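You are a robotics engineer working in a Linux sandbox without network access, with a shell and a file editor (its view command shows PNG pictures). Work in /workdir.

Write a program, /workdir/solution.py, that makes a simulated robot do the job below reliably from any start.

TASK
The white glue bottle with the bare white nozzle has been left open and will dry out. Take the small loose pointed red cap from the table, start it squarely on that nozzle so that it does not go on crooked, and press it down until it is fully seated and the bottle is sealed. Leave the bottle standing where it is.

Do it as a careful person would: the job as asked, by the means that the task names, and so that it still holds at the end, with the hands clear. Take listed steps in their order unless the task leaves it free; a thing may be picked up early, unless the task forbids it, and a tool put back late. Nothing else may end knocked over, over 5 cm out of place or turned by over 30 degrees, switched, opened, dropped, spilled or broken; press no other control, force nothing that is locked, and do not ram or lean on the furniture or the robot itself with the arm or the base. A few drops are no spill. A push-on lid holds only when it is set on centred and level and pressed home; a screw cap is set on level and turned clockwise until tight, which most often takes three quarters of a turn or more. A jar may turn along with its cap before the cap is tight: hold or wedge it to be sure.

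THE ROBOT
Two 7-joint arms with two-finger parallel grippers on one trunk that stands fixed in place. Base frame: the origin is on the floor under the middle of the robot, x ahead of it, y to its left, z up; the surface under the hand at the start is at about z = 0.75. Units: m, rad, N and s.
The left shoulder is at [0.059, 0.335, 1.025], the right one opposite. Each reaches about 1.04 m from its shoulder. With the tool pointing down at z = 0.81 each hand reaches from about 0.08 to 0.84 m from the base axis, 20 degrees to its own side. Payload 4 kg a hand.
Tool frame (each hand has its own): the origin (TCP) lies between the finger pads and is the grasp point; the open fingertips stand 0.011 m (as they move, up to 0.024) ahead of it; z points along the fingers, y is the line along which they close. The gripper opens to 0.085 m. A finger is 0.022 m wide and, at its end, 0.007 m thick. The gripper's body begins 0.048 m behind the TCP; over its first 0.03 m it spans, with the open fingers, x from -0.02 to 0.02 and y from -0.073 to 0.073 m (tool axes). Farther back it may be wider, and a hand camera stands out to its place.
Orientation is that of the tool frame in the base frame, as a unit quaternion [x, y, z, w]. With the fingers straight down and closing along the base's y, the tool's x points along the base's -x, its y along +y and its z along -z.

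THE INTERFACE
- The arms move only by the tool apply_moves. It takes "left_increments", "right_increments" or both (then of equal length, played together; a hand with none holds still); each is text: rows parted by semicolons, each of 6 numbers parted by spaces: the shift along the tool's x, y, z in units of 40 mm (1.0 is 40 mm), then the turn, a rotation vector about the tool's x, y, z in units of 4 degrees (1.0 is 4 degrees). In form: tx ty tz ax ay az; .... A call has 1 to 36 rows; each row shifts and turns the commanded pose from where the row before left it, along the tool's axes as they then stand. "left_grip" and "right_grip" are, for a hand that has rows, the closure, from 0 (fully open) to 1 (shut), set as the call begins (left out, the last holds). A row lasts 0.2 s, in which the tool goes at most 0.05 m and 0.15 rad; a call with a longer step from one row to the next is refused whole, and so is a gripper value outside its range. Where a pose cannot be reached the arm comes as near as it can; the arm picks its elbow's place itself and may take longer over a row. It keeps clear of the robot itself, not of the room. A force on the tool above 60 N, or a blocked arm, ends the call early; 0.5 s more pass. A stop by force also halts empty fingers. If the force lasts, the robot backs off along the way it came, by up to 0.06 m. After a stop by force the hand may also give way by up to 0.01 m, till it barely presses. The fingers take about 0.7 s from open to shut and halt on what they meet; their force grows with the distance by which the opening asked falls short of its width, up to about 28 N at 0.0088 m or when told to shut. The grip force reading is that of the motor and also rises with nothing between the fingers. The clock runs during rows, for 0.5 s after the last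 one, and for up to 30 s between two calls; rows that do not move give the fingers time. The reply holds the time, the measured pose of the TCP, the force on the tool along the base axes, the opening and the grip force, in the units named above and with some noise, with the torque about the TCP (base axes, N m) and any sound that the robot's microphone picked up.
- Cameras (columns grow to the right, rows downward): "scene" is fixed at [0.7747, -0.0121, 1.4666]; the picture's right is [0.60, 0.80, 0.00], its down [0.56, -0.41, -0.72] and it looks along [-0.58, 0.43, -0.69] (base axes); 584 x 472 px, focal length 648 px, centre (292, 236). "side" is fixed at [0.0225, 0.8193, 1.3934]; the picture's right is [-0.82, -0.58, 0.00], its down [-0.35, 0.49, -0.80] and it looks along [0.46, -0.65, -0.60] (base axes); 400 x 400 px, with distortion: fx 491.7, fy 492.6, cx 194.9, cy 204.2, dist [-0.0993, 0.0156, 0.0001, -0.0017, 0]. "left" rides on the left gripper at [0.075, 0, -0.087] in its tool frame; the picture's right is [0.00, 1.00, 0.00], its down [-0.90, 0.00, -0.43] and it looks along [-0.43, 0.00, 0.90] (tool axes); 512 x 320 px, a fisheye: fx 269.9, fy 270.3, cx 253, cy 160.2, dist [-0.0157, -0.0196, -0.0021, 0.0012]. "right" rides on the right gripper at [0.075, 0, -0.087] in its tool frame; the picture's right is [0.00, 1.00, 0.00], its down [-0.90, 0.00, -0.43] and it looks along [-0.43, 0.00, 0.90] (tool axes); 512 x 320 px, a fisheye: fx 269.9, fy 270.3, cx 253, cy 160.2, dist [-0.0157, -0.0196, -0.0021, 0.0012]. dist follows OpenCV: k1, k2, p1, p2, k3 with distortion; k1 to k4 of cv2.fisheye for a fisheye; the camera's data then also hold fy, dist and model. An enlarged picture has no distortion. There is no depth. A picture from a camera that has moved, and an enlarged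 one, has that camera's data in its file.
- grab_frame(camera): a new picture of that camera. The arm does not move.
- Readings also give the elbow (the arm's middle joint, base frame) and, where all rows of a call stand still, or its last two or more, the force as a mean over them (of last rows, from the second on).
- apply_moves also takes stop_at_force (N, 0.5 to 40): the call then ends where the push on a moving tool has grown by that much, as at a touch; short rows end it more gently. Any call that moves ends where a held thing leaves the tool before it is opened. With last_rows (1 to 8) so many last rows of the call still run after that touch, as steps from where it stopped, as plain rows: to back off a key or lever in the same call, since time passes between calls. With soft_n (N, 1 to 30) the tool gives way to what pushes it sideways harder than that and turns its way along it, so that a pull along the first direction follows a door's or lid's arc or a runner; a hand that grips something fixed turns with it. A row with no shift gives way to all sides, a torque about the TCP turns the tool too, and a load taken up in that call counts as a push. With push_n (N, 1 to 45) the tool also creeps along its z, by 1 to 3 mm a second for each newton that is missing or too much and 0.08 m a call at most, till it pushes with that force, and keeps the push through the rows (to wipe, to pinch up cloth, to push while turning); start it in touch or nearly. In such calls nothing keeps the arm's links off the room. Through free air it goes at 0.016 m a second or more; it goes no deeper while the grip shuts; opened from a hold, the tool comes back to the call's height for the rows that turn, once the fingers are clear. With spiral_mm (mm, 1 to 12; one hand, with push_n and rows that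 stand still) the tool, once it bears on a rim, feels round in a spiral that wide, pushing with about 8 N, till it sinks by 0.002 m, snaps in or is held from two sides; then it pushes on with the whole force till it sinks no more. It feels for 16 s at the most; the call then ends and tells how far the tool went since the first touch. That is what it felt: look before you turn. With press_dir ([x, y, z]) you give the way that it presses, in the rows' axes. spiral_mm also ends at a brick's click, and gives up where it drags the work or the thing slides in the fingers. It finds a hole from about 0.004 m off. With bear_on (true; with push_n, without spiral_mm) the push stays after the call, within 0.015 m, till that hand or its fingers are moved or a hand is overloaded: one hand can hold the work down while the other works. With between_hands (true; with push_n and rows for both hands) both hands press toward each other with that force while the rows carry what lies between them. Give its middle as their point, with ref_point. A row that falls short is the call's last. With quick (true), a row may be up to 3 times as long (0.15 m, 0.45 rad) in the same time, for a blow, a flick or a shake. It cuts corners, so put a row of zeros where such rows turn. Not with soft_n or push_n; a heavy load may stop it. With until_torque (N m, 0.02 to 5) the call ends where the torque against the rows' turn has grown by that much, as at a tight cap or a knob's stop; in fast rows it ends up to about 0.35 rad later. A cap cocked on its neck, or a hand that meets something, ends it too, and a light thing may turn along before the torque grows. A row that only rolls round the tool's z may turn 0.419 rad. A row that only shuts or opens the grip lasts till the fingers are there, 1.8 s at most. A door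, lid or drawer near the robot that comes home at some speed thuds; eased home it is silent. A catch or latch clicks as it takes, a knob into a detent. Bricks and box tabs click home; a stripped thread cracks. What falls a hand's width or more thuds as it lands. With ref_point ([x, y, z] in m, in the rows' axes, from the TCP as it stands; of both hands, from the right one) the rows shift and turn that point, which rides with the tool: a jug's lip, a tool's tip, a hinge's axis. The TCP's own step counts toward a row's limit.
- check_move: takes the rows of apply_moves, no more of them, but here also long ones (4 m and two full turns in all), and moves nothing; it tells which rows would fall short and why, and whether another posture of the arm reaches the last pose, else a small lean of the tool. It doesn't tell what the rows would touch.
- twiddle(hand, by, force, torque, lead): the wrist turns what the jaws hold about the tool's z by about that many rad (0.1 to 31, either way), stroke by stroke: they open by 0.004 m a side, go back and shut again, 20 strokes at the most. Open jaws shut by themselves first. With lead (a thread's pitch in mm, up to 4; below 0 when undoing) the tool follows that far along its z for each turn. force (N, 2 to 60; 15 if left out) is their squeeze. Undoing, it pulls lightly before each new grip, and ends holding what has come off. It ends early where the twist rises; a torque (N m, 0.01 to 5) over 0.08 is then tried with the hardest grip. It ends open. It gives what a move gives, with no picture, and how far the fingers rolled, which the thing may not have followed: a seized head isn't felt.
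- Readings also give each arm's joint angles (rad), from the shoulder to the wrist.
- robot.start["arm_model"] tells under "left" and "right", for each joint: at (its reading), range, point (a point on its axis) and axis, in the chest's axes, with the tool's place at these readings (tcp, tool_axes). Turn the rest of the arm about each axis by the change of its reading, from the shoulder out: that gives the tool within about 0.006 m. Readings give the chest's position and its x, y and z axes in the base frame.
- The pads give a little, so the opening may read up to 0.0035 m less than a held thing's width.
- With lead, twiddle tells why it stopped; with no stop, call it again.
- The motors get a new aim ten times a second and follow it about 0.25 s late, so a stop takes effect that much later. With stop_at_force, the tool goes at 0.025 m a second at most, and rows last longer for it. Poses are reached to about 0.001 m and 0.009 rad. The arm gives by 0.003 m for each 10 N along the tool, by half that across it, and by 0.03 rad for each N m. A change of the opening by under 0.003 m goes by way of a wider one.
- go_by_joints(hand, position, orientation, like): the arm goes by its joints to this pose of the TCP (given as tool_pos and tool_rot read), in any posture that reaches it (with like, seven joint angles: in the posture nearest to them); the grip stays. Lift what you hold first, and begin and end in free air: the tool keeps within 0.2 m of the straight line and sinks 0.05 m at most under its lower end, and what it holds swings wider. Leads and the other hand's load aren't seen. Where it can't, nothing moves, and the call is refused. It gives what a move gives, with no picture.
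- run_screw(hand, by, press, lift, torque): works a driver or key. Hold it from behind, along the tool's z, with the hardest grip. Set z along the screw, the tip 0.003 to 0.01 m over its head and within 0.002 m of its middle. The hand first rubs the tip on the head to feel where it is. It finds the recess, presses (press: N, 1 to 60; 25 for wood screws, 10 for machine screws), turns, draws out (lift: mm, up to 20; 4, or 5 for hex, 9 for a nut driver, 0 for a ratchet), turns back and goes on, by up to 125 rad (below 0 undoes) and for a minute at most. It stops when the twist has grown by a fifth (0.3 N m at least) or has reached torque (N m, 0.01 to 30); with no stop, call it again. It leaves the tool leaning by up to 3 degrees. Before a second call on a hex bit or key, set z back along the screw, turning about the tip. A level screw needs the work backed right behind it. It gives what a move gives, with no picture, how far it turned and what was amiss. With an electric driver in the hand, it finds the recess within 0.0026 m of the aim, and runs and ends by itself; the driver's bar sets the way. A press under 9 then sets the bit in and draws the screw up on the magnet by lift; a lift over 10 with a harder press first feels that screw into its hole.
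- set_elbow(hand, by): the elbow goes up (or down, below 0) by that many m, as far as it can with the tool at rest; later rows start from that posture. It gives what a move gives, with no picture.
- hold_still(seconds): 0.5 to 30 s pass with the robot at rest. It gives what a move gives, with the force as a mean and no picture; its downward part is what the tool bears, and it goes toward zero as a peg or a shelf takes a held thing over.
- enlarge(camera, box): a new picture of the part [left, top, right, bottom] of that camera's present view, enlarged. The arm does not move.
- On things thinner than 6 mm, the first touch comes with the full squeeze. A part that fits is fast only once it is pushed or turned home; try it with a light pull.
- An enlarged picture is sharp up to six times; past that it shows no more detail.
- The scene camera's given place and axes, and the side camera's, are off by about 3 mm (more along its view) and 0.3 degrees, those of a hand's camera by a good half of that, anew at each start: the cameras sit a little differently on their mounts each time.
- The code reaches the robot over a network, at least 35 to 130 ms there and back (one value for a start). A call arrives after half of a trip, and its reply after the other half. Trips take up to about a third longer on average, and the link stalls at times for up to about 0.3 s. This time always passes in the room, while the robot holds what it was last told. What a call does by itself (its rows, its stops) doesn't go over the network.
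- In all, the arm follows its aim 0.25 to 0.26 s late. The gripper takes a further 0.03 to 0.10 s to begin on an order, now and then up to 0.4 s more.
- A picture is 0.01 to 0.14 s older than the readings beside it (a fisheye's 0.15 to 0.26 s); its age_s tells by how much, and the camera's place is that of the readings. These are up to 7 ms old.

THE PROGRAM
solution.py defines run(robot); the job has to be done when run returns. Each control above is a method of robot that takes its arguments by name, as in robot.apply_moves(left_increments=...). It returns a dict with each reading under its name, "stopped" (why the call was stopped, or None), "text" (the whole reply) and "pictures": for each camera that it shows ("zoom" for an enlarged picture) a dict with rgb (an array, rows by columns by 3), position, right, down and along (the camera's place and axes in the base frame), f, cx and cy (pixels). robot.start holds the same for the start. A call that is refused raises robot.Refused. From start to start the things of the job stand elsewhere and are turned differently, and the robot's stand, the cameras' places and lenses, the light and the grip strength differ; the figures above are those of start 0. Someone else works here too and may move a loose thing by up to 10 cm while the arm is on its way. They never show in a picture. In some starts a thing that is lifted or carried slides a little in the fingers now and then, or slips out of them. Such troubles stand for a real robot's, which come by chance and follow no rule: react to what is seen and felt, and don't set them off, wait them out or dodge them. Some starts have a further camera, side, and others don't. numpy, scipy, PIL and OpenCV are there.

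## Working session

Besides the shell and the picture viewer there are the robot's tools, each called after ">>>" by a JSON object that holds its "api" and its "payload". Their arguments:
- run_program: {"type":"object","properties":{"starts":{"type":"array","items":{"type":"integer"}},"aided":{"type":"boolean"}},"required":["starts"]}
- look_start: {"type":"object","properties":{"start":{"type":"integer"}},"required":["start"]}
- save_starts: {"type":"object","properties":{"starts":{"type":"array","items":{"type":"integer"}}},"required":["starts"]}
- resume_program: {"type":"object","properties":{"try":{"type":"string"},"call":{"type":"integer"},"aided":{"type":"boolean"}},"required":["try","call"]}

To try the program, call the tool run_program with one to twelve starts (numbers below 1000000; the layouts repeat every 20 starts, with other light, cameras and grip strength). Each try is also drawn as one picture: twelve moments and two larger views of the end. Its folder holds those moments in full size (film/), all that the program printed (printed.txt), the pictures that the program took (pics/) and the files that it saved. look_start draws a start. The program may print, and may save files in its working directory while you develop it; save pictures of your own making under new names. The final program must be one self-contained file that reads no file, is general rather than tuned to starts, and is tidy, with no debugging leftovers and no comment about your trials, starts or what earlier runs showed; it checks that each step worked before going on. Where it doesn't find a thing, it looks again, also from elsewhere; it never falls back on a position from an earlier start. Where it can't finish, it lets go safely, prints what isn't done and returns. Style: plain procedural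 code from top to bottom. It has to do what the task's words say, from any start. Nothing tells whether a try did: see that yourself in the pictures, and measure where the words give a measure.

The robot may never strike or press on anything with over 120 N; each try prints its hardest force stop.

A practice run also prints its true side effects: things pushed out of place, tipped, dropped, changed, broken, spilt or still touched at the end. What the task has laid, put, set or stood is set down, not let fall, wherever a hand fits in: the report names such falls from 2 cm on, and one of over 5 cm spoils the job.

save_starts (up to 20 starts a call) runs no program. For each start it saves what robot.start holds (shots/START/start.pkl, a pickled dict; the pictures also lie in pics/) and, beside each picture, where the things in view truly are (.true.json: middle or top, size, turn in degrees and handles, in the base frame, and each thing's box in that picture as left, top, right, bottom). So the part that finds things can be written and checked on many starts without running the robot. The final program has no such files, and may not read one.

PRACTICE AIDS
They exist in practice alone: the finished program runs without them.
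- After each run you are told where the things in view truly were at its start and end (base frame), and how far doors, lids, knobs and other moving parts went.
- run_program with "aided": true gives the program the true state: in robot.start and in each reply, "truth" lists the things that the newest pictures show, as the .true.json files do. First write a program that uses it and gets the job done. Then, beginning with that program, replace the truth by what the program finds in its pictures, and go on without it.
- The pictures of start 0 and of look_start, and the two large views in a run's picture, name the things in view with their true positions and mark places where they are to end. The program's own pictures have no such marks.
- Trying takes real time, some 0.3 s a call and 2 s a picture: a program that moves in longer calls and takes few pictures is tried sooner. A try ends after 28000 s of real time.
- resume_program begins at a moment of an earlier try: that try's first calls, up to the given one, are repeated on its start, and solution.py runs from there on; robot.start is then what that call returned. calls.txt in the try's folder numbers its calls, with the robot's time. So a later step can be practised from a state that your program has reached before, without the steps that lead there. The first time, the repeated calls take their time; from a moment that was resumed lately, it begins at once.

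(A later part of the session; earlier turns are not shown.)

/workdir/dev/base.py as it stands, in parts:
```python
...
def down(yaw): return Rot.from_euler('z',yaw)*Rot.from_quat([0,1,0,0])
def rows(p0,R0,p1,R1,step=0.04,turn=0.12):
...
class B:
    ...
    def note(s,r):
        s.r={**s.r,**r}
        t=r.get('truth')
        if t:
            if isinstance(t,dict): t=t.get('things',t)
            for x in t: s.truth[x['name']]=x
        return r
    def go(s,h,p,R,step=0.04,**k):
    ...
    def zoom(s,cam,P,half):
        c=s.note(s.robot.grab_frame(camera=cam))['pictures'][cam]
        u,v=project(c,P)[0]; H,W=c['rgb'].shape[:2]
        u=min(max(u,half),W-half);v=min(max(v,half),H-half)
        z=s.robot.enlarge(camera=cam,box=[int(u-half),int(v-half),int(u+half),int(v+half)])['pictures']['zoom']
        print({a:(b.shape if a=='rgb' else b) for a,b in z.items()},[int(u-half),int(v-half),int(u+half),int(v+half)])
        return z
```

```bash
cd /workdir/runs/002_start0; ls . pics film; cat calls.txt | cut -c1-150; head -c 4500 printed.txt; python3 -c "
import cv2,glob,numpy as np
f=sorted(glob.glob('pics/*zoom*.png'));print(f)
ims=[cv2.resize(cv2.imread(x),(480,480)) for x in f]
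while len(ims)%4: ims.append(ims[0]*0)
cv2.imwrite('/tmp/a.png',np.vstack([np.hstack(ims[i:i+4]) for i in range(0,len(ims),4)]))"
```

```text
.:
calls.txt
film
film.png
pics
printed.txt
solution.py

film:
00_0s.png
01_0s.png
02_0s.png
03_0s.png
04_0s.png
05_0s.png
06_6s.png
07_6s.png
08_12s.png
09_12s.png
10_17s.png
11_17s.png

pics:
000_left.json
000_left.png
000_right.json
000_right.png
000_scene.json
000_scene.png
000_side.json
000_side.png
001_scene.json
001_scene.png
002_zoom.json
002_zoom.png
003_scene.json
003_scene.png
004_zoom.json
004_zoom.png
005_side.json
005_side.png
006_zoom.json
006_zoom.png
008_left.json
008_left.png
009_zoom.json
009_zoom.png
014_left.json
014_left.png
015_zoom.json
015_zoom.png
017_left.json
017_left.png
018_zoom.json
018_zoom.png
020_left.json
020_left.png
021_zoom.json
021_zoom.png
026_left.json
026_left.png
027_zoom.json
027_zoom.png
1 0.1 s grab_frame
2 0.3 s enlarge
3 0.4 s grab_frame
4 0.5 s enlarge
5 0.6 s grab_frame
6 0.7 s enlarge
7 2.3 s apply_moves
8 2.4 s grab_frame
9 2.5 s enlarge
10 3.9 s apply_moves
11 5.6 s apply_moves
12 7.7 s apply_moves
13 7.8 s grab_frame
14 7.9 s enlarge
15 9.1 s apply_moves
16 9.2 s grab_frame
17 9.3 s enlarge
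18 10.3 s apply_moves
19 10.4 s grab_frame
20 10.5 s enlarge
21 11.7 s apply_moves
22 15.5 s apply_moves
23 16.5 s apply_moves
24 16.6 s grab_frame
25 16.7 s enlarge
[{'name': 'spare glue bottle', 'centre': [0.443, 0.293, 0.814], 'size': [0.057, 0.03, 0.129], 'yaw': 27.0, 'tilt': 0, 'foot_top_z': [0.75, 0.879]}, {'name': 'spare glue cap', 'centre': [0.39, 0.55, 0.763], 'size': [0.017, 0.017, 0.025], 'yaw': 90.0, 'tilt': 0, 'foot_top_z': [0.75, 0.775]}, {'name': 'paste cap', 'centre': [0.572, 0.465, 0.765], 'size': [0.017, 0.017, 0.025], 'yaw': 112.0, 'tilt': 90, 'foot_top_z': [0.756, 0.773]}, {'name': 'clear key', 'centre': [0.561, 0.369, 0.803], 'moves': 's
{'position': array([ 0.7747, -0.0121,  1.4666]), 'right': array([0.5959, 0.803 , 0.    ]), 'down': array([ 0.5579, -0.414 , -0.7193]), 'along': array([-0.5776,  0.4287, -0.6947]), 'f': 3060.5, 'cx': 107.9, 'cy': -387.0, 'age_s': 0.125, 'rgb': (472, 584, 3)} [281, 318, 381, 418]
{'position': array([ 0.7747, -0.0121,  1.4666]), 'right': array([0.5959, 0.803 , 0.    ]), 'down': array([ 0.5579, -0.414 , -0.7193]), 'along': array([-0.5776,  0.4287, -0.6947]), 'f': 6120.9, 'cx': -1133.4, 'cy': -141.6, 'age_s': 0.069, 'rgb': (472, 584, 3)} [418, 251, 468, 301]
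{'position': array([0.0225, 0.8193, 1.3934]), 'right': array([-0.8171, -0.5765,  0.    ]), 'down': array([-0.3466,  0.4913, -0.799 ]), 'along': array([ 0.4606, -0.6529, -0.6013]), 'f': 2452.7, 'cx': 314.3, 'cy': 41.2, 'age_s': 0.104, 'rgb': (400, 400, 3)} [132, 196, 212, 276]
go left [0.39  0.55  0.843] err [ 0.8 -0.9 -3. ] [0.   0.   0.11] None [0.3, 0.1, 0.1] 0.0851 []
time_s: 2.3
left_tool_pos: [0.3908, 0.5491, 0.84]
left_tool_rot: [-0.001, 1.0, 0.0, 0.0]
left_ft_force: [0.3, 0.1, 0.1]
left_torque: [-0.05, -0.01, 0.01]
left_gripper_width: 0.0851
left_grasp_force: 0.0
left_joint angles: [-0.284, 0.515, 0.421, 1.981, -0.314, 0.709, -2.244]
left_elbow: [0.2597, 0.394, 1.3889]
right_tool_pos: [0.3713, 0.0602, 0.9903]
right_tool_rot: [0.0, 1.0, 0.0, 0.0]
right_ft_force: [-0.6, 0.0, 0.3]
right_torque: [0.01, -0.01, -0.02]
right_gripper_width: 0.085
right_grasp_force: 0.1
right_joint angles: [0.904, 0.494, 0.014, 1.386, -0.007, 1.262, 2.253]
right_elbow: [0.1869, -0.1775, 1.3962]
left joints allow a turn about the tool's z of: [6.283, -1.571]
chest position: [-0.0001, -0.0, 1.0248]
chest axes: [[1.0, 0.0, 0.0], [0.0, 1.0, 0.0], [0.0, 0.0, 1.0]]
{'position': array([0.3159, 0.5487, 0.9266]), 'right': array([-1.8e-03,  1.0e+00, -2.0e-04]), 'down': array([0.9027, 0.0017, 0.4303]), 'along': array([ 4.303e-01,  5.000e-04, -9.027e-01]), 'f': 1501.3, 'cx': 250.2, 'cy': 291.6, 'age_s': 0.209, 'rgb': (512, 512, 3)} [209, 109, 299, 199]
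go left [0.39  0.55  0.963] err [ 1.4 -0.9 -2.3] [ 0.11 -0.11  0.  ] None [0.7, -0.1, 0.4] 0.0851 []
go right [ 0.37 -0.1   1.05] err [-0.3 -0.2  0.2] [0.11 0.   0.  ] None [-0.4, 0.1, 0.3] 0.085 []
go left [0.443 0.293 0.979] err [-0.9 -1.2 -1.4] [0.11 0.   0.11] None [0.7, -0.1, 0.7] 0.0851 []
{'position': array([0.3676, 0.2913, 1.0647]), 'right': array([-1.9e-03,  1.0e+00,  9.0e-04]), 'down': array([0.9024, 0.0013, 0.431 ]), 'along': array([ 0.431 ,  0.0017, -0.9024]), 'f': 1336.0, 'cx': 245.2, 'cy': 340.0, 'age_s': 0.199, 'rgb': (512, 512, 3)} [205, 94, 305, 194]
go left [0.443 0.293 0.909] err [-0.6 -0.7 -2.1] [0.   0.11 0.11] None [-0.2, 0.2, 0.5] 0.0851 []
{'position': array([0.3679, 0.2916, 0.9944]), 'right': array([-1.9e-03,  1.0e+00,  2.0e-04]), 'down': array([0.9029, 0.0016, 0.4299]), 'along': array([ 4.299e-01,  9.000e-04, -9.029e-01]), 'f': 1315.6, 'cx': 245.4, 'cy': 76.5, 'age_s': 0.219, 'rgb': (512, 512, 3)} [205, 145, 305, 245]
go left [0.383 0.293 0.889] err [-0.7 -0.8 -0.9] [ 0.   -0.11  0.  ] None [-1.0, -0.6, 0.8] 0.0851 []
{'position': array([0.3076, 0.2918, 0.9755]), 'right': array([-1.7e-03,  1.0e+00, -1.0e-04]), 'down': array([0.902 , 0.0016, 0.4318]), 'along': array([ 4.317e-01,  6.000e-04, -9.020e-01]), 'f': 1103.1, 'cx': 250.9, 'cy': -248.3, 'age_s': 0.2, 'rgb': (512, 512, 3)} [204, 220, 304, 320]
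go left [0.383 0.293 0.979] err [-0.4  0.  -2.2] [ 0.   -0.11  0.11] None [0.2, 0.3, -0.6] 0.0851 []
[[-1.66533454e-16  1.00000000e+00  1.11022302e-16]
 [ 6.42787610e-01  1.66533454e-16 -7.66044443e-01]
 [-7.66044443e-01 -1.11022302e-16 -6.42787610e-01]]
go left [0.443 0.393 0.929] err [0.9 0.6 0.3] [ 0.06 -0.29 -0.04] None [0.3, -0.8, 0.1] 0.0851 []
go left [0.443 0.353 0.879] err [ 1.2  0.4 -1.8] [-0.01  0.22  0.08] None [0.4, 0.1, -0.3] 0.0851 []
{'position': array([0.4447, 0.468 , 0.8762]), 'right': array([ 1.    ,  0.0015, -0.0028]), 'down': array([ 0.0031, -0.2526,  0.9676]), 'along': array([ 8.000e-04, -9.676e-01, -2.526e-01]), 'f':['pics/002_zoom.png', 'pics/004_zoom.png', 'pics/006_zoom.png', 'pics/009_zoom.png', 'pics/015_zoom.png', 'pics/018_zoom.png', 'pics/021_zoom.png', 'pics/027_zoom.png']
```

View /tmp/a.png

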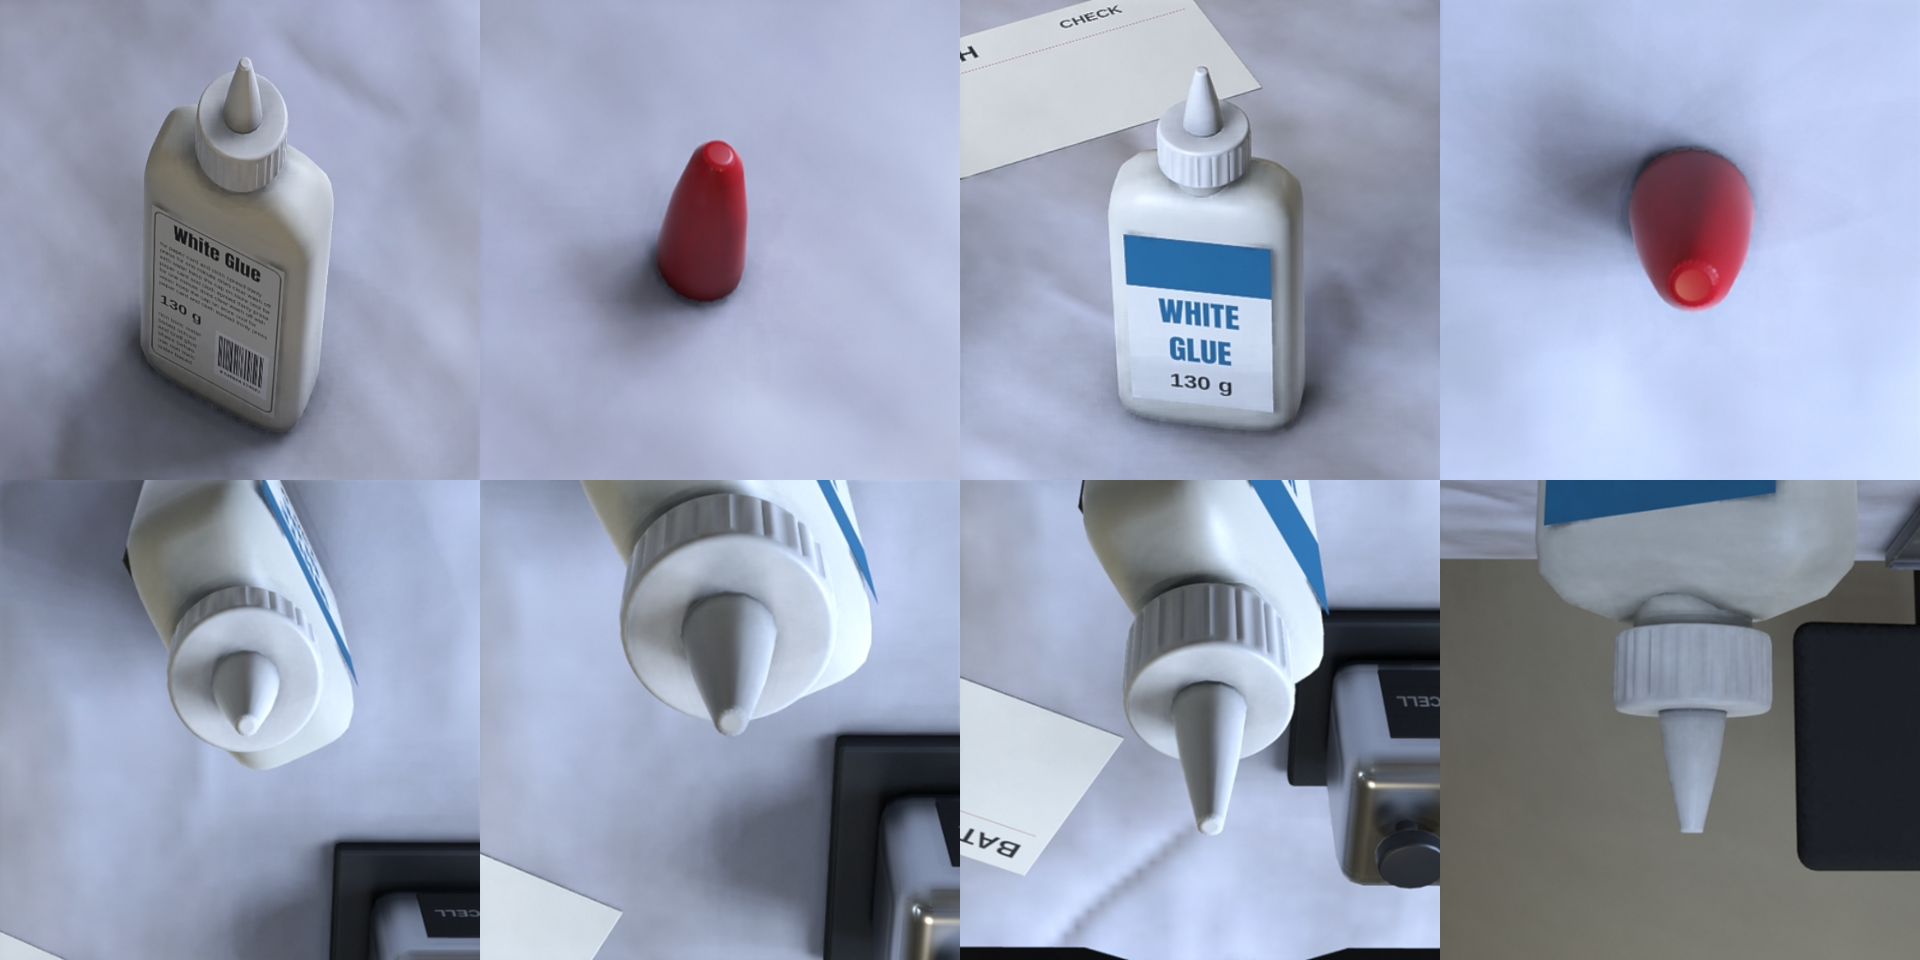

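```bash
cd /workdir; cat dev/base.py > solution.py; cat >> solution.py <<'E'
Z='0 0 0 0 0 0'
def run(robot):
    b=B(robot)
    def still(n=3,**k):
        r=b.note(robot.apply_moves(left_increments=';'.join([Z]*n),**k))
        print('still',r['left_tool_pos'],np.round((np.array(r['left_tool_pos'])-b.cmd['left'][0])*1000,1),r['left_tool_rot'],r['left_ft_force'],r['left_torque'],r['left_gripper_width'],r['left_grasp_force'])
        return r
    def tr():
        b.note(robot.grab_frame(camera='scene')); print(b.truth['spare glue cap'],b.truth['spare glue bottle'])
    bo=np.array(b.truth['spare glue bottle']['centre']); cap=np.array(b.truth['spare glue cap']['centre'])
    b.go('right',[0.37,-0.1,1.05],down(0))
    b.go('left',cap+[0,0,0.06],down(0),left_grip=0.5); still(); still()
    b.go('left',[cap[0],cap[1],0.778],down(0),step=0.01); still(); 
    b.zoom('left',cap,50); b.zoom('scene',cap,40)
    still(6,left_grip=1.0); tr()
    b.zoom('left',cap,50); b.zoom('scene',cap,40)
    b.go('left',[cap[0],cap[1],0.93],down(0)); still(); tr()
    b.zoom('left',b.cmd['left'][0]-[0,0,.015],50)
    tip=np.array([bo[0],bo[1],0.879])
    b.go('left',tip+[0,0,0.05],down(0)); still(); tr()
    b.go('left',tip+[0,0,0.033],down(0)); still(); tr()
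    b.zoom('left',tip,50); b.zoom('scene',tip,40)
    for i in range(16):
        p=b.cmd['left'][0]-[0,0,0.002 if i>4 else 0.003]
        r=b.go('left',p,down(0)); print([l for l in r['text'].split('\n') if not l.startswith(('left_','right_','chest'))]); r=still(2); tr()
        if abs(r['left_ft_force'][2])>25: break
    b.zoom('left',tip,50); b.zoom('scene',tip,40)
    still(5,left_grip=0.5)
    b.go('left',tip+[0,0,0.06],down(0)); tr()
    b.zoom('left',tip,50); b.zoom('scene',tip,40)
E
cat > dev/z.py <<'E'
import cv2,glob,numpy as np,sys
d=sys.argv[1]; pat=sys.argv[2] if len(sys.argv)>2 else 'pics/*zoom*.png'
n=int(sys.argv[3]) if len(sys.argv)>3 else 4
w=int(sys.argv[4]) if len(sys.argv)>4 else 400
f=sorted(glob.glob(d+'/'+pat))
ims=[]
for x in f:
    a=cv2.imread(x); s=w/max(a.shape[:2]); a=cv2.resize(a,None,fx=s,fy=s,interpolation=cv2.INTER_AREA); o=np.zeros((w,w,3),np.uint8); o[:a.shape[0],:a.shape[1]]=a[:w,:w]
    cv2.putText(o,(x.split('/')[1] if '*' in d or '[' in d else '')+' '+x.split('/')[-1][:-4],(2,12),0,.4,(0,255,0),1); ims.append(o)
while len(ims)%n: ims.append(ims[0]*0)
cv2.imwrite('/tmp/a.png',np.vstack([np.hstack(ims[i:i+n]) for i in range(0,len(ims),n)]))
E
```

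```text
(no output)
```

>>> {"api": "run_program", "payload": {"starts": [0], "aided": true}}

```text
start 0: the program ran to its end; ended at 55 s after 90 calls; force stops 0; side effects: none; picture: runs/003_start0/film.png
truly, at the start (base frame, m): spare glue bottle middle [0.443, 0.293, 0.814], turned 27.0 degrees; spare glue cap middle [0.39, 0.55, 0.763], turned 90.0 degrees; paste cap middle [0.572, 0.465, 0.765], turned 112.0 degrees; clear key middle [0.561, 0.369, 0.803], slid to -0.0 (shut 0.0, open 0.006); count key middle [0.561, 0.346, 0.804], slid to -0.0 (shut 0.0, open 0.006); tape roll middle [0.66, 0.606, 0.802], turned to -0.0 degrees (shut 0.0, open 360.0); tape dispenser middle [0.642, 0.605, 0.782], turned -178.0 degrees; ink pad middle [0.61, 0.035, 0.758], turned 90.0 degrees; batch card middle [0.588, 0.195, 0.75], turned -118.0 degrees; paper paste bottle middle [0.625, 0.486, 0.765], turned 112.0 degrees; tally counter middle [0.565, 0.355, 0.773], turned 90.0 degrees; rubber stamp middle [0.655, 0.122, 0.789], turned 152.0 degrees; pen cap middle [0.643, 0.648, 0.757], turned 89.0 degrees; ballpoint pen middle [0.697, 0.653, 0.755], turned 89.0 degrees; clear plastic bag middle [0.674, 0.768, 0.772]; banded pouch stack middle [0.698, 0.754, 0.774], turned 90.0 degrees
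truly, at the end (base frame, m): spare glue bottle middle [0.442, 0.295, 0.814], turned 27.0 degrees; spare glue cap middle [0.442, 0.295, 0.872], turned 90.0 degrees; count key middle [0.561, 0.346, 0.804], slid to -0.0 (shut 0.0, open 0.006); clear key middle [0.561, 0.369, 0.803], slid to -0.0 (shut 0.0, open 0.006); tally counter middle [0.565, 0.355, 0.773], turned 90.0 degrees; batch card middle [0.588, 0.195, 0.75], turned -118.0 degrees; paste cap middle [0.572, 0.465, 0.765], turned 112.0 degrees; rubber stamp middle [0.655, 0.122, 0.789], turned 152.0 degrees; paper paste bottle middle [0.625, 0.486, 0.765], turned 112.0 degrees; ink pad middle [0.61, 0.035, 0.758], turned 90.0 degrees; tape dispenser middle [0.642, 0.605, 0.782], turned -178.0 degrees; tape roll middle [0.66, 0.606, 0.802], turned to -0.0 degrees (shut 0.0, open 360.0); banded sleeve middle [0.854, 0.263, 0.787]; banded sleeve middle [0.854, 0.263, 0.789]; bundle's top sleeve middle [0.856, 0.262, 0.79]
truly, parts that move: clear key slides from 0 (shut) to 6 (open) mm: -0 at the start, -0 to -0 on the way, -0 at the end; count key slides from 0 (shut) to 6 (open) mm: -0 at the start, -0 to -0 on the way, -0 at the end; tape roll turns from 0 (shut) to 360 (open) degrees: -0 at the start, -0 to -0 on the way, -0 at the end
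cap', 'centre': [0.443, 0.292, 0.872], 'size': [0.017, 0.017, 0.025], 'yaw': 90.0, 'tilt': 4, 'foot_top_z': [0.858, 0.885]} {'name': 'spare glue bottle', 'centre': [0.443, 0.293, 0.814], 'size': [0.057, 0.03, 0.129], 'yaw': 27.0, 'tilt': 0, 'foot_top_z': [0.75, 0.879]}
go left [0.443 0.293 0.875] err [ 2.1 -0.5 10.1] [-0.11 -0.34  0.11] None [-2.2, 1.9, 21.9] 0.0158 []
['time_s: 49.7', "left joints allow a turn about the tool's z of: [6.283, -1.047]"]
still [0.4451, 0.2925, 0.8851] [ 2.1 -0.5 10.1] [-0.001, 1.0, -0.001, 0.003] [-2.1, 1.6, 22.2] [0.01, 0.1, 0.02] 0.0158 28.3
{'name': 'spare glue cap', 'centre': [0.443, 0.292, 0.872], 'size': [0.017, 0.017, 0.025], 'yaw': 90.0, 'tilt': 3, 'foot_top_z': [0.858, 0.885]} {'name': 'spare glue bottle', 'centre': [0.443, 0.293, 0.814], 'size': [0.057, 0.03, 0.129], 'yaw': 27.0, 'tilt': 0, 'foot_top_z': [0.75, 0.879]}
{'position': array([0.3695, 0.2923, 0.9721]), 'right': array([-0.0021,  1.    , -0.0018]), 'down': array([0.8993, 0.0027, 0.4372]), 'along': array([ 4.373e-01, -7.000e-04, -8.993e-01]), 'f': 1279.6, 'cx': 250.7, 'cy': -37.1, 'age_s': 0.2, 'rgb': (512, 512, 3)} [204, 168, 304, 268]
{'position': array([ 0.7747, -0.0121,  1.4666]), 'right': array([0.5959, 0.803 , 0.    ]), 'down': array([ 0.5579, -0.414 , -0.7193]), 'along': array([-0.5776,  0.4287, -0.6947]), 'f': 3825.6, 'cx': 44.2, 'cy': -342.2, 'age_s': 0.12, 'rgb': (472, 584, 3)} [294, 294, 374, 374]
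still [0.4453, 0.2929, 0.8847] [ 2.3 -0.1  9.7] [0.0, 1.0, -0.002, 0.003] [0.4, 0.1, 0.3] [0.0, 0.02, -0.03] 0.0427 0.1
go left [0.443 0.293 0.939] err [ 1.5  0.6 -1. ] [0.11 0.   0.11] None [0.8, 0.3, 0.6] 0.0423 []
{'name': 'spare glue cap', 'centre': [0.442, 0.295, 0.872], 'size': [0.017, 0.017, 0.025], 'yaw': 90.0, 'tilt': 0, 'foot_top_z': [0.859, 0.884]} {'name': 'spare glue bottle', 'centre': [0.442, 0.295, 0.814], 'size': [0.057, 0.03, 0.129], 'yaw': 27.0, 'tilt': 0, 'foot_top_z': [0.75, 0.879]}
{'position': array([0.3696, 0.2931, 1.0251]), 'right': array([-0.0018,  1.    ,  0.0028]), 'down': array([9.030e-01, 5.000e-04, 4.297e-01]), 'along': array([ 0.4297,  0.0034, -0.903 ]), 'f': 1344.7, 'cx': 266.2, 'cy': 230.8, 'age_s': 0.21, 'rgb': (512, 512, 3)} [201, 115, 301, 215]
{'position': array([ 0.7747, -0.0121,  1.4666]), 'right': array([0.5959, 0.803 , 0.    ]), 'down': array([ 0.5579, -0.414 , -0.7193]), 'along': array([-0.5776,  0.4287, -0.6947]), 'f': 3825.6, 'cx': 44.2, 'cy': -342.2, 'age_s': 0.097, 'rgb': (472, 584, 3)} [294, 294, 374, 374]
```

```bash
cd /workdir; d=$(ls -d runs/* | tail -1); grep -v "^{'position" $d/printed.txt | sed "s/'size': \[[^]]*\], //g; s/'name': //g"; python3 dev/z.py $d
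```

```text
go right [ 0.37 -0.1   1.05] err [ 0.3 -0.8 -3.8] [0.23 0.   0.  ] None [-0.6, -0.2, 0.1] 0.085 []
go left [0.39  0.55  0.823] err [ 1.4 -1.1 -1.8] [0.   0.   0.11] None [-0.4, -0.6, 0.3] 0.0428 []
still [0.3914, 0.5488, 0.8219] [ 1.4 -1.2 -1.1] [-0.001, 1.0, 0.001, 0.001] [-0.1, -0.1, 0.6] [0.02, 0.0, 0.0] 0.0428 0.1
still [0.3914, 0.5488, 0.8218] [ 1.4 -1.2 -1.2] [-0.001, 1.0, 0.001, 0.001] [0.0, 0.8, 0.1] [0.01, 0.0, -0.03] 0.0428 0.1
go left [0.39  0.55  0.778] err [ 1.9 -0.7 -0.2] [ 0.   -0.11  0.  ] None [-0.2, -0.4, -0.6] 0.0428 []
still [0.392, 0.5496, 0.7778] [ 2.  -0.4 -0.2] [-0.001, 1.0, 0.001, 0.001] [-0.4, -0.1, 0.1] [-0.01, 0.05, 0.03] 0.0428 0.0
still [0.392, 0.5496, 0.7778] [ 2.  -0.4 -0.2] [-0.001, 1.0, 0.001, 0.001] [-0.6, 0.6, 0.5] [-0.03, 0.01, -0.02] 0.0158 27.6
{'spare glue cap', 'centre': [0.39, 0.549, 0.764], 'yaw': 90.0, 'tilt': 5, 'foot_top_z': [0.75, 0.777]} {'spare glue bottle', 'centre': [0.443, 0.293, 0.814], 'yaw': 27.0, 'tilt': 0, 'foot_top_z': [0.75, 0.879]}
go left [0.39 0.55 0.93] err [0.8 0.7 1.9] [ 0.11 -0.23  0.11] None [-0.5, -0.5, -0.6] 0.0158 []
still [0.3909, 0.5506, 0.9313] [0.9 0.6 1.3] [-0.001, 1.0, 0.001, 0.001] [0.6, 0.0, -0.7] [-0.02, 0.03, 0.03] 0.0158 27.6
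{'spare glue cap', 'centre': [0.389, 0.55, 0.917], 'yaw': 90.0, 'tilt': 5, 'foot_top_z': [0.904, 0.931]} {'spare glue bottle', 'centre': [0.443, 0.293, 0.814], 'yaw': 27.0, 'tilt': 0, 'foot_top_z': [0.75, 0.879]}
go left [0.443 0.293 0.929] err [1.8 0.  1.5] [ 0.11 -0.11  0.11] None [0.0, 0.3, 0.3] 0.0158 []
still [0.4446, 0.2932, 0.9305] [1.6 0.2 1.5] [0.0, 1.0, 0.001, 0.001] [0.0, 0.0, -0.5] [-0.02, -0.02, 0.02] 0.0158 27.5
{'spare glue cap', 'centre': [0.443, 0.292, 0.917], 'yaw': 90.0, 'tilt': 5, 'foot_top_z': [0.903, 0.93]} {'spare glue bottle', 'centre': [0.443, 0.293, 0.814], 'yaw': 27.0, 'tilt': 0, 'foot_top_z': [0.75, 0.879]}
go left [0.443 0.293 0.912] err [-0.4  0.2  0. ] [ 0.   -0.11  0.11] None [0.1, 1.1, 0.4] 0.0158 []
still [0.4427, 0.2932, 0.9117] [-0.3  0.2 -0.3] [0.0, 1.0, 0.001, 0.001] [0.0, 0.6, 0.5] [0.02, 0.02, 0.03] 0.0158 27.9
{'spare glue cap', 'centre': [0.441, 0.292, 0.898], 'yaw': 90.0, 'tilt': 5, 'foot_top_z': [0.885, 0.911]} {'spare glue bottle', 'centre': [0.443, 0.293, 0.814], 'yaw': 27.0, 'tilt': 0, 'foot_top_z': [0.75, 0.879]}
go left [0.443 0.293 0.909] err [ 1.1  0.8 -0.4] [ 0.11 -0.11  0.11] None [-0.5, 0.1, 0.0] 0.0158 []
['time_s: 21.3', "left joints allow a turn about the tool's z of: [6.283, -1.047]"]
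still [0.4442, 0.2935, 0.909] [1.2 0.5 0. ] [-0.001, 1.0, 0.0, 0.001] [0.1, 0.5, -0.1] [0.0, -0.03, -0.02] 0.0158 27.8
{'spare glue cap', 'centre': [0.442, 0.293, 0.895], 'yaw': 90.0, 'tilt': 5, 'foot_top_z': [0.882, 0.908]} {'spare glue bottle', 'centre': [0.443, 0.293, 0.814], 'yaw': 27.0, 'tilt': 0, 'foot_top_z': [0.75, 0.879]}
go left [0.443 0.293 0.906] err [ 0.9  0.3 -0.4] [ 0.11 -0.11  0.  ] None [-0.6, -0.2, -0.5] 0.0158 []
['time_s: 23.2', "left joints allow a turn about the tool's z of: [6.283, -1.047]"]
still [0.444, 0.2933, 0.9059] [ 1.   0.3 -0.1] [-0.001, 1.0, 0.001, 0.002] [0.1, 0.4, 1.4] [0.01, 0.01, 0.0] 0.0158 27.9
{'spare glue cap', 'centre': [0.442, 0.293, 0.892], 'yaw': 90.0, 'tilt': 5, 'foot_top_z': [0.879, 0.905]} {'spare glue bottle', 'centre': [0.443, 0.293, 0.814], 'yaw': 27.0, 'tilt': 0, 'foot_top_z': [0.75, 0.879]}
go left [0.443 0.293 0.903] err [ 1.2  0.3 -0.4] [ 0.   -0.11  0.11] None [0.2, -0.3, -0.5] 0.0158 []
['time_s: 25.0', "left joints allow a turn about the tool's z of: [6.283, -1.047]"]
still [0.4441, 0.2933, 0.9026] [ 1.1  0.3 -0.4] [-0.001, 1.0, 0.001, 0.001] [0.5, -0.2, 0.5] [0.01, 0.0, 0.04] 0.0158 28.4
{'spare glue cap', 'centre': [0.442, 0.293, 0.889], 'yaw': 90.0, 'tilt': 5, 'foot_top_z': [0.876, 0.902]} {'spare glue bottle', 'centre': [0.443, 0.293, 0.814], 'yaw': 27.0, 'tilt': 0, 'foot_top_z': [0.75, 0.879]}
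go left [0.443 0.293 0.9  ] err [ 0.7 -0.4 -0.8] [ 0.11 -0.11  0.  ] None [0.0, -0.3, 0.0] 0.0158 []
['time_s: 26.9', "left joints allow a turn about the tool's z of: [6.283, -1.047]"]
still [0.4437, 0.2926, 0.8995] [ 0.7 -0.4 -0.5] [-0.001, 1.0, 0.001, 0.001] [0.8, 0.2, -0.3] [0.01, -0.02, 0.02] 0.0158 27.9
{'spare glue cap', 'centre': [0.442, 0.292, 0.886], 'yaw': 90.0, 'tilt': 5, 'foot_top_z': [0.872, 0.899]} {'spare glue bottle', 'centre': [0.443, 0.293, 0.814], 'yaw': 27.0, 'tilt': 0, 'foot_top_z': [0.75, 0.879]}
go left [0.443 0.293 0.897] err [1.3 0.4 0.3] [ 0.11 -0.11  0.11] None [-0.2, -0.7, -0.3] 0.0158 []
['time_s: 28.8', "left joints allow a turn about the tool's z of: [6.283, -1.047]"]
still [0.4443, 0.2933, 0.8976] [1.3 0.3 0.6] [-0.001, 1.0, 0.001, 0.001] [0.2, 0.0, -0.3] [0.01, -0.05, 0.0] 0.0158 28.1
{'spare glue cap', 'centre': [0.442, 0.293, 0.884], 'yaw': 90.0, 'tilt': 5, 'foot_top_z': [0.87, 0.897]} {'spare glue bottle', 'centre': [0.443, 0.293, 0.814], 'yaw': 27.0, 'tilt': 0, 'foot_top_z': [0.75, 0.879]}
go left [0.443 0.293 0.895] err [ 0.8 -0.5  0. ] [ 0.11 -0.11  0.  ] None [0.2, 0.0, 0.0] 0.0158 []
['time_s: 30.7', "left joints allow a turn about the tool's z of: [6.283, -1.047]"]
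still [0.444, 0.2926, 0.8953] [ 1.  -0.4  0.3] [-0.001, 1.0, 0.001, 0.001] [-0.3, 0.1, -0.5] [-0.03, 0.02, 0.0] 0.0158 27.4
{'spare glue cap', 'centre': [0.442, 0.292, 0.882], 'yaw': 90.0, 'tilt': 5, 'foot_top_z': [0.868, 0.895]} {'spare glue bottle', 'centre': [0.443, 0.293, 0.814], 'yaw': 27.0, 'tilt': 0, 'foot_top_z': [0.75, 0.879]}
go left [0.443 0.293 0.893] err [ 1.  -0.2  0.1] [ 0.11 -0.11  0.11] None [0.3, -0.3, -0.1] 0.0158 []
['time_s: 32.6', "left joints allow a turn about the tool's z of: [6.283, -1.047]"]
still [0.444, 0.2928, 0.8934] [ 1.  -0.2  0.4] [-0.001, 1.0, 0.001, 0.001] [-0.2, 0.4, 0.7] [-0.01, 0.0, -0.01] 0.0158 28.2
{'spare glue cap', 'centre': [0.442, 0.292, 0.88], 'yaw': 90.0, 'tilt': 5, 'foot_top_z': [0.866, 0.893]} {'spare glue bottle', 'centre': [0.443, 0.293, 0.814], 'yaw': 27.0, 'tilt': 0, 'foot_top_z': [0.75, 0.879]}
go left [0.443 0.293 0.891] err [ 1.2 -0.3  0.3] [ 0.11 -0.11  0.11] None [0.4, 0.6, 0.2] 0.0158 []
['time_s: 34.5', "left joints allow a turn about the tool's z of: [6.283, -1.047]"]
still [0.4441, 0.2926, 0.8915] [ 1.1 -0.4  0.5] [-0.001, 1.0, 0.001, 0.001] [0.3, -0.1, -0.1] [-0.01, -0.04, 0.01] 0.0158 28.0
{'spare glue cap', 'centre': [0.442, 0.292, 0.878], 'yaw': 90.0, 'tilt': 5, 'foot_top_z': [0.864, 0.891]} {'spare glue bottle', 'centre': [0.443, 0.293, 0.814], 'yaw': 27.0, 'tilt': 0, 'foot_top_z': [0.75, 0.879]}
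go left [0.443 0.293 0.889] err [ 1.1 -0.3  0.3] [ 0.11 -0.11  0.11] None [-0.4, -0.2, 0.3] 0.0158 []
['time_s: 36.4', "left joints allow a turn about the tool's z of: [6.283, -1.047]"]
still [0.4441, 0.2927, 0.8894] [ 1.1 -0.3  0.4] [-0.001, 1.0, 0.001, 0.001] [0.2, -0.3, -0.1] [-0.01, -0.02, 0.0] 0.0158 27.8
{'spare glue cap', 'centre': [0.442, 0.292, 0.876], 'yaw': 90.0, 'tilt': 5, 'foot_top_z': [0.862, 0.889]} {'spare glue bottle', 'centre': [0.443, 0.293, 0.815], 'yaw': 27.0, 'tilt': 0, 'foot_top_z': [0.75, 0.879]}
go left [0.443 0.293 0.887] err [ 1.1 -0.2  0.6] [ 0.   -0.11  0.11] None [-0.2, 0.5, 0.3] 0.0158 []
['time_s: 38.3', "left joints allow a turn about the tool's z of: [6.283, -1.047]"]
still [0.4443, 0.2929, 0.8873] [ 1.3 -0.1  0.3] [-0.001, 1.0, 0.0, 0.002] [0.4, 1.2, 1.4] [0.0, 0.01, 0.0] 0.0158 27.8
{'spare glue cap', 'centre': [0.442, 0.292, 0.873], 'yaw': 90.0, 'tilt': 5, 'foot_top_z': [0.86, 0.887]} {'spare glue bottle', 'centre': [0.443, 0.293, 0.815], 'yaw': 27.0, 'tilt': 0, 'foot_top_z': [0.75, 0.879]}
go left [0.443 0.293 0.885] err [1.1 0.3 1.7] [ 0.   -0.23  0.  ] None [0.5, 0.2, 3.2] 0.0158 []
['time_s: 40.2', "left joints allow a turn about the tool's z of: [6.283, -1.047]"]
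still [0.444, 0.2933, 0.8867] [1.  0.3 1.7] [0.0, 1.0, 0.0, 0.002] [1.3, 0.0, 4.8] [0.02, -0.01, 0.02] 0.0158 28.1
{'spare glue cap', 'centre': [0.442, 0.292, 0.873], 'yaw': 90.0, 'tilt': 5, 'foot_top_z': [0.859, 0.886]} {'spare glue bottle', 'centre': [0.443, 0.293, 0.815], 'yaw': 27.0, 'tilt': 0, 'foot_top_z': [0.75, 0.879]}
go left [0.443 0.293 0.883] err [ 1.5 -0.1  3.2] [ 0.   -0.34  0.  ] None [0.7, 1.6, 8.3] 0.0158 []
['time_s: 42.1', "left joints allow a turn about the tool's z of: [6.283, -1.047]"]
still [0.4445, 0.2928, 0.8857] [ 1.5 -0.2  2.7] [0.0, 1.0, 0.0, 0.003] [0.1, 2.2, 7.3] [0.0, 0.02, -0.02] 0.0158 27.5
{'spare glue cap', 'centre': [0.443, 0.292, 0.872], 'yaw': 90.0, 'tilt': 5, 'foot_top_z': [0.859, 0.886]} {'spare glue bottle', 'centre': [0.443, 0.293, 0.815], 'yaw': 27.0, 'tilt': 0, 'foot_top_z': [0.75, 0.879]}
go left [0.443 0.293 0.881] err [ 1.6 -0.3  4.2] [-0.23 -0.34  0.  ] None [1.4, 0.7, 10.5] 0.0158 []
['time_s: 44.0', "left joints allow a turn about the tool's z of: [6.283, -1.047]", 'heard: snap']
still [0.4445, 0.2927, 0.8852] [ 1.5 -0.3  4.2] [0.0, 1.0, -0.002, 0.003] [1.2, 1.5, 9.9] [-0.1, 0.01, 0.04] 0.0158 28.1
{'spare glue cap', 'centre': [0.443, 0.292, 0.872], 'yaw': 90.0, 'tilt': 5, 'foot_top_z': [0.858, 0.885]} {'spare glue bottle', 'centre': [0.443, 0.293, 0.815], 'yaw': 27.0, 'tilt': 0, 'foot_top_z': [0.75, 0.879]}
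go left [0.443 0.293 0.879] err [ 1.9 -0.6  6.3] [-0.11 -0.34  0.11] None [-0.4, 1.7, 15.2] 0.0158 []
['time_s: 45.9', "left joints allow a turn about the tool's z of: [6.283, -1.047]"]
still [0.4449, 0.2924, 0.8853] [ 1.9 -0.6  6.3] [-0.001, 1.0, -0.001, 0.003] [-0.9, 0.5, 15.4] [-0.1, 0.06, -0.01] 0.0158 28.1
{'spare glue cap', 'centre': [0.443, 0.292, 0.872], 'yaw': 90.0, 'tilt': 5, 'foot_top_z': [0.858, 0.885]} {'spare glue bottle', 'centre': [0.443, 0.293, 0.815], 'yaw': 27.0, 'tilt': 0, 'foot_top_z': [0.75, 0.879]}
go left [0.443 0.293 0.877] err [ 2.  -0.4  8.2] [-0.23 -0.23  0.  ] None [-1.8, 0.5, 18.0] 0.0158 []
['time_s: 47.8', "left joints allow a turn about the tool's z of: [6.283, -1.047]"]
still [0.445, 0.2926, 0.8852] [ 2.  -0.4  8.2] [0.0, 1.0, -0.002, 0.002] [-1.9, -0.1, 17.9] [-0.06, 0.11, 0.06] 0.0158 27.3
{'spare glue cap', 'centre': [0.443, 0.292, 0.872], 'yaw': 90.0, 'tilt': 4, 'foot_top_z': [0.858, 0.885]} {'spare glue bottle', 'centre': [0.443, 0.293, 0.814], 'yaw': 27.0, 'tilt': 0, 'foot_top_z': [0.75, 0.879]}
go left [0.443 0.293 0.875] err [ 2.1 -0.5 10.1] [-0.11 -0.34  0.11] None [-2.2, 1.9, 21.9] 0.0158 []
['time_s: 49.7', "left joints allow a turn about the tool's z of: [6.283, -1.047]"]
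still [0.4451, 0.2925, 0.8851] [ 2.1 -0.5 10.1] [-0.001, 1.0, -0.001, 0.003] [-2.1, 1.6, 22.2] [0.01, 0.1, 0.02] 0.0158 28.3
{'spare glue cap', 'centre': [0.443, 0.292, 0.872], 'yaw': 90.0, 'tilt': 3, 'foot_top_z': [0.858, 0.885]} {'spare glue bottle', 'centre': [0.443, 0.293, 0.814], 'yaw': 27.0, 'tilt': 0, 'foot_top_z': [0.75, 0.879]}
still [0.4453, 0.2929, 0.8847] [ 2.3 -0.1  9.7] [0.0, 1.0, -0.002, 0.003] [0.4, 0.1, 0.3] [0.0, 0.02, -0.03] 0.0427 0.1
go left [0.443 0.293 0.939] err [ 1.5  0.6 -1. ] [0.11 0.   0.11] None [0.8, 0.3, 0.6] 0.0423 []
{'spare glue cap', 'centre': [0.442, 0.295, 0.872], 'yaw': 90.0, 'tilt': 0, 'foot_top_z': [0.859, 0.884]} {'spare glue bottle', 'centre': [0.442, 0.295, 0.814], 'yaw': 27.0, 'tilt': 0, 'foot_top_z': [0.75, 0.879]}
```

View /tmp/a.png

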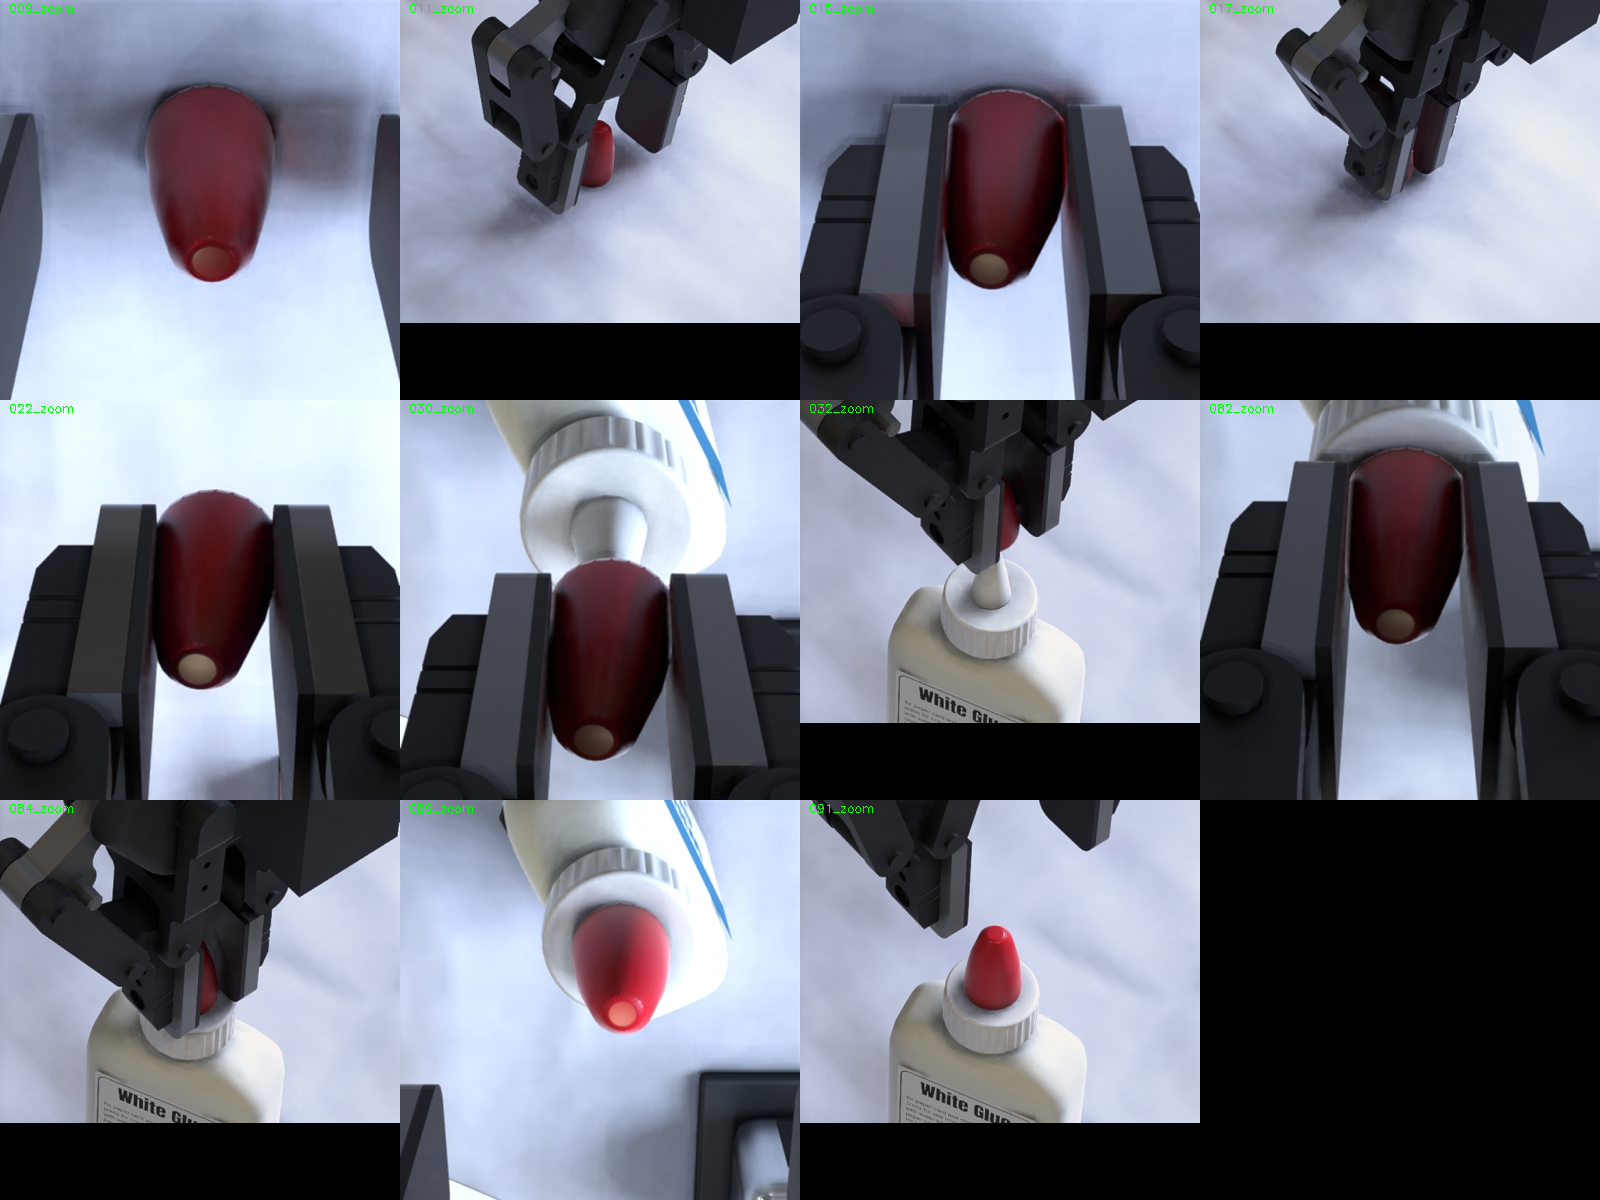

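```bash
cd /workdir; cat dev/base.py > solution.py; cat >> solution.py <<'E'
Z='0 0 0 0 0 0'
def ori(yaw,lean): return down(np.radians(yaw))*Rot.from_euler('y',-np.radians(lean))
def run(robot):
    b=B(robot); data=[]
    def still(n=2,**k):
        r=b.note(robot.apply_moves(left_increments=';'.join([Z]*n),**k))
        print('still',r['left_tool_pos'],np.round((np.array(r['left_tool_pos'])-b.cmd['left'][0])*1000,1),r['left_tool_rot'],r['left_ft_force'],r['left_torque'],r['left_gripper_width'],r['left_grasp_force'])
        return r
    def shot(tag,P,half,cam='left'):
        z=b.zoom(cam,P,half); data.append((tag,z,dict(b.truth),{k:v for k,v in b.r.items() if k!='pictures'})); pickle.dump(data,open('data.pkl','wb'))
        print(tag,[(b.truth[n]['centre'],b.truth[n]['tilt']) for n in ('spare glue cap','spare glue bottle')])
    bo=np.array(b.truth['spare glue bottle']['centre']); cap=np.array(b.truth['spare glue cap']['centre'])
    tip=np.array([bo[0],bo[1],0.879])
    b.go('right',[0.3,-0.42,1.15],down(0))
    r=robot.check_move(left_increments=';'.join(rows(*b.cmd['left'],np.array([0.9,0,0.8]),ori(0,0),step=0.1))); print(r)
    r=robot.check_move(left_increments=';'.join(rows(*b.cmd['left'],np.array([0.5,0.4,0.9]),ori(0,0),step=0.1))); print(r)
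    for yaw,lean,d in ((-63,60,0.10),(-63,60,0.04),(-63,40,0.06),(-63,20,0.06),(27,20,0.06),(27,50,0.10),(-20,55,0.10)):
        R=ori(yaw,lean); p=tip-R.apply([0,0,d])+[0,0,0.01]
        b.go('left',p+[0,0,0.07],R); b.go('left',p,R); still(); shot('bottle',tip-[0,0,0.015],50); shot('body',bo,125)
        b.go('left',p+[0,0,0.07],R)
    b.go('left',[cap[0],cap[1],0.96],ori(0,20))
    for yaw,lean,d in ((-30,45,0.10),(0,0,0.1),(0,20,0.15),(0,20,0.07),(0,20,0.04)):
        R=ori(yaw,lean); p=cap-R.apply([0,0,d])
        b.go('left',p,R,left_grip=0.5); still(); shot('cap',cap,40)
    g=np.array([cap[0],cap[1],0.7565])-R.apply([0,0,0.0235])
    b.go('left',g,R,step=0.01); still(); shot('cap',cap,45)
    still(6,left_grip=0.87); shot('held',cap,45)
    still(6,left_grip=1); shot('held',cap,45)
    off=g-[cap[0],cap[1],0.75]
    b.go('left',g+[0,0,0.16],R); still(); shot('held',cap+[0,0,0.16],45)
    b.go('left',tip+off+[0,0,0.03],R); still(); shot('both',tip,70)
    b.go('left',tip+off+[0,0,0.008],R); still(); shot('both',tip,60)
    b.go('left',tip+off+[0,0,-0.008],R,step=0.005); still(); shot('both',tip,60)
    r=b.go('left',tip+off+[0,0,-0.03],R,step=0.002); print(r['text']); still(); shot('both',tip,60)
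    still(5,left_grip=0.5)
    b.go('left',tip+off+[0,0,0.04],R); still(); shot('seated',tip,50)
    for yaw,lean,d in ((-63,60,0.10),(-63,60,0.04)):
        R=ori(yaw,lean); p=tip-R.apply([0,0,d])+[0,0,0.01]
        b.go('left',p+[0,0,0.07],R); b.go('left',p,R); still(); shot('seated',tip-[0,0,0.01],45)
    shot('robot',b.cmd['left'][0]-R.apply([0,0,0.1]),150,'scene')
    shot('robot',b.cmd['left'][0]-R.apply([0,0,0.1]),150,'side')
E
```

```text
(no output)
```

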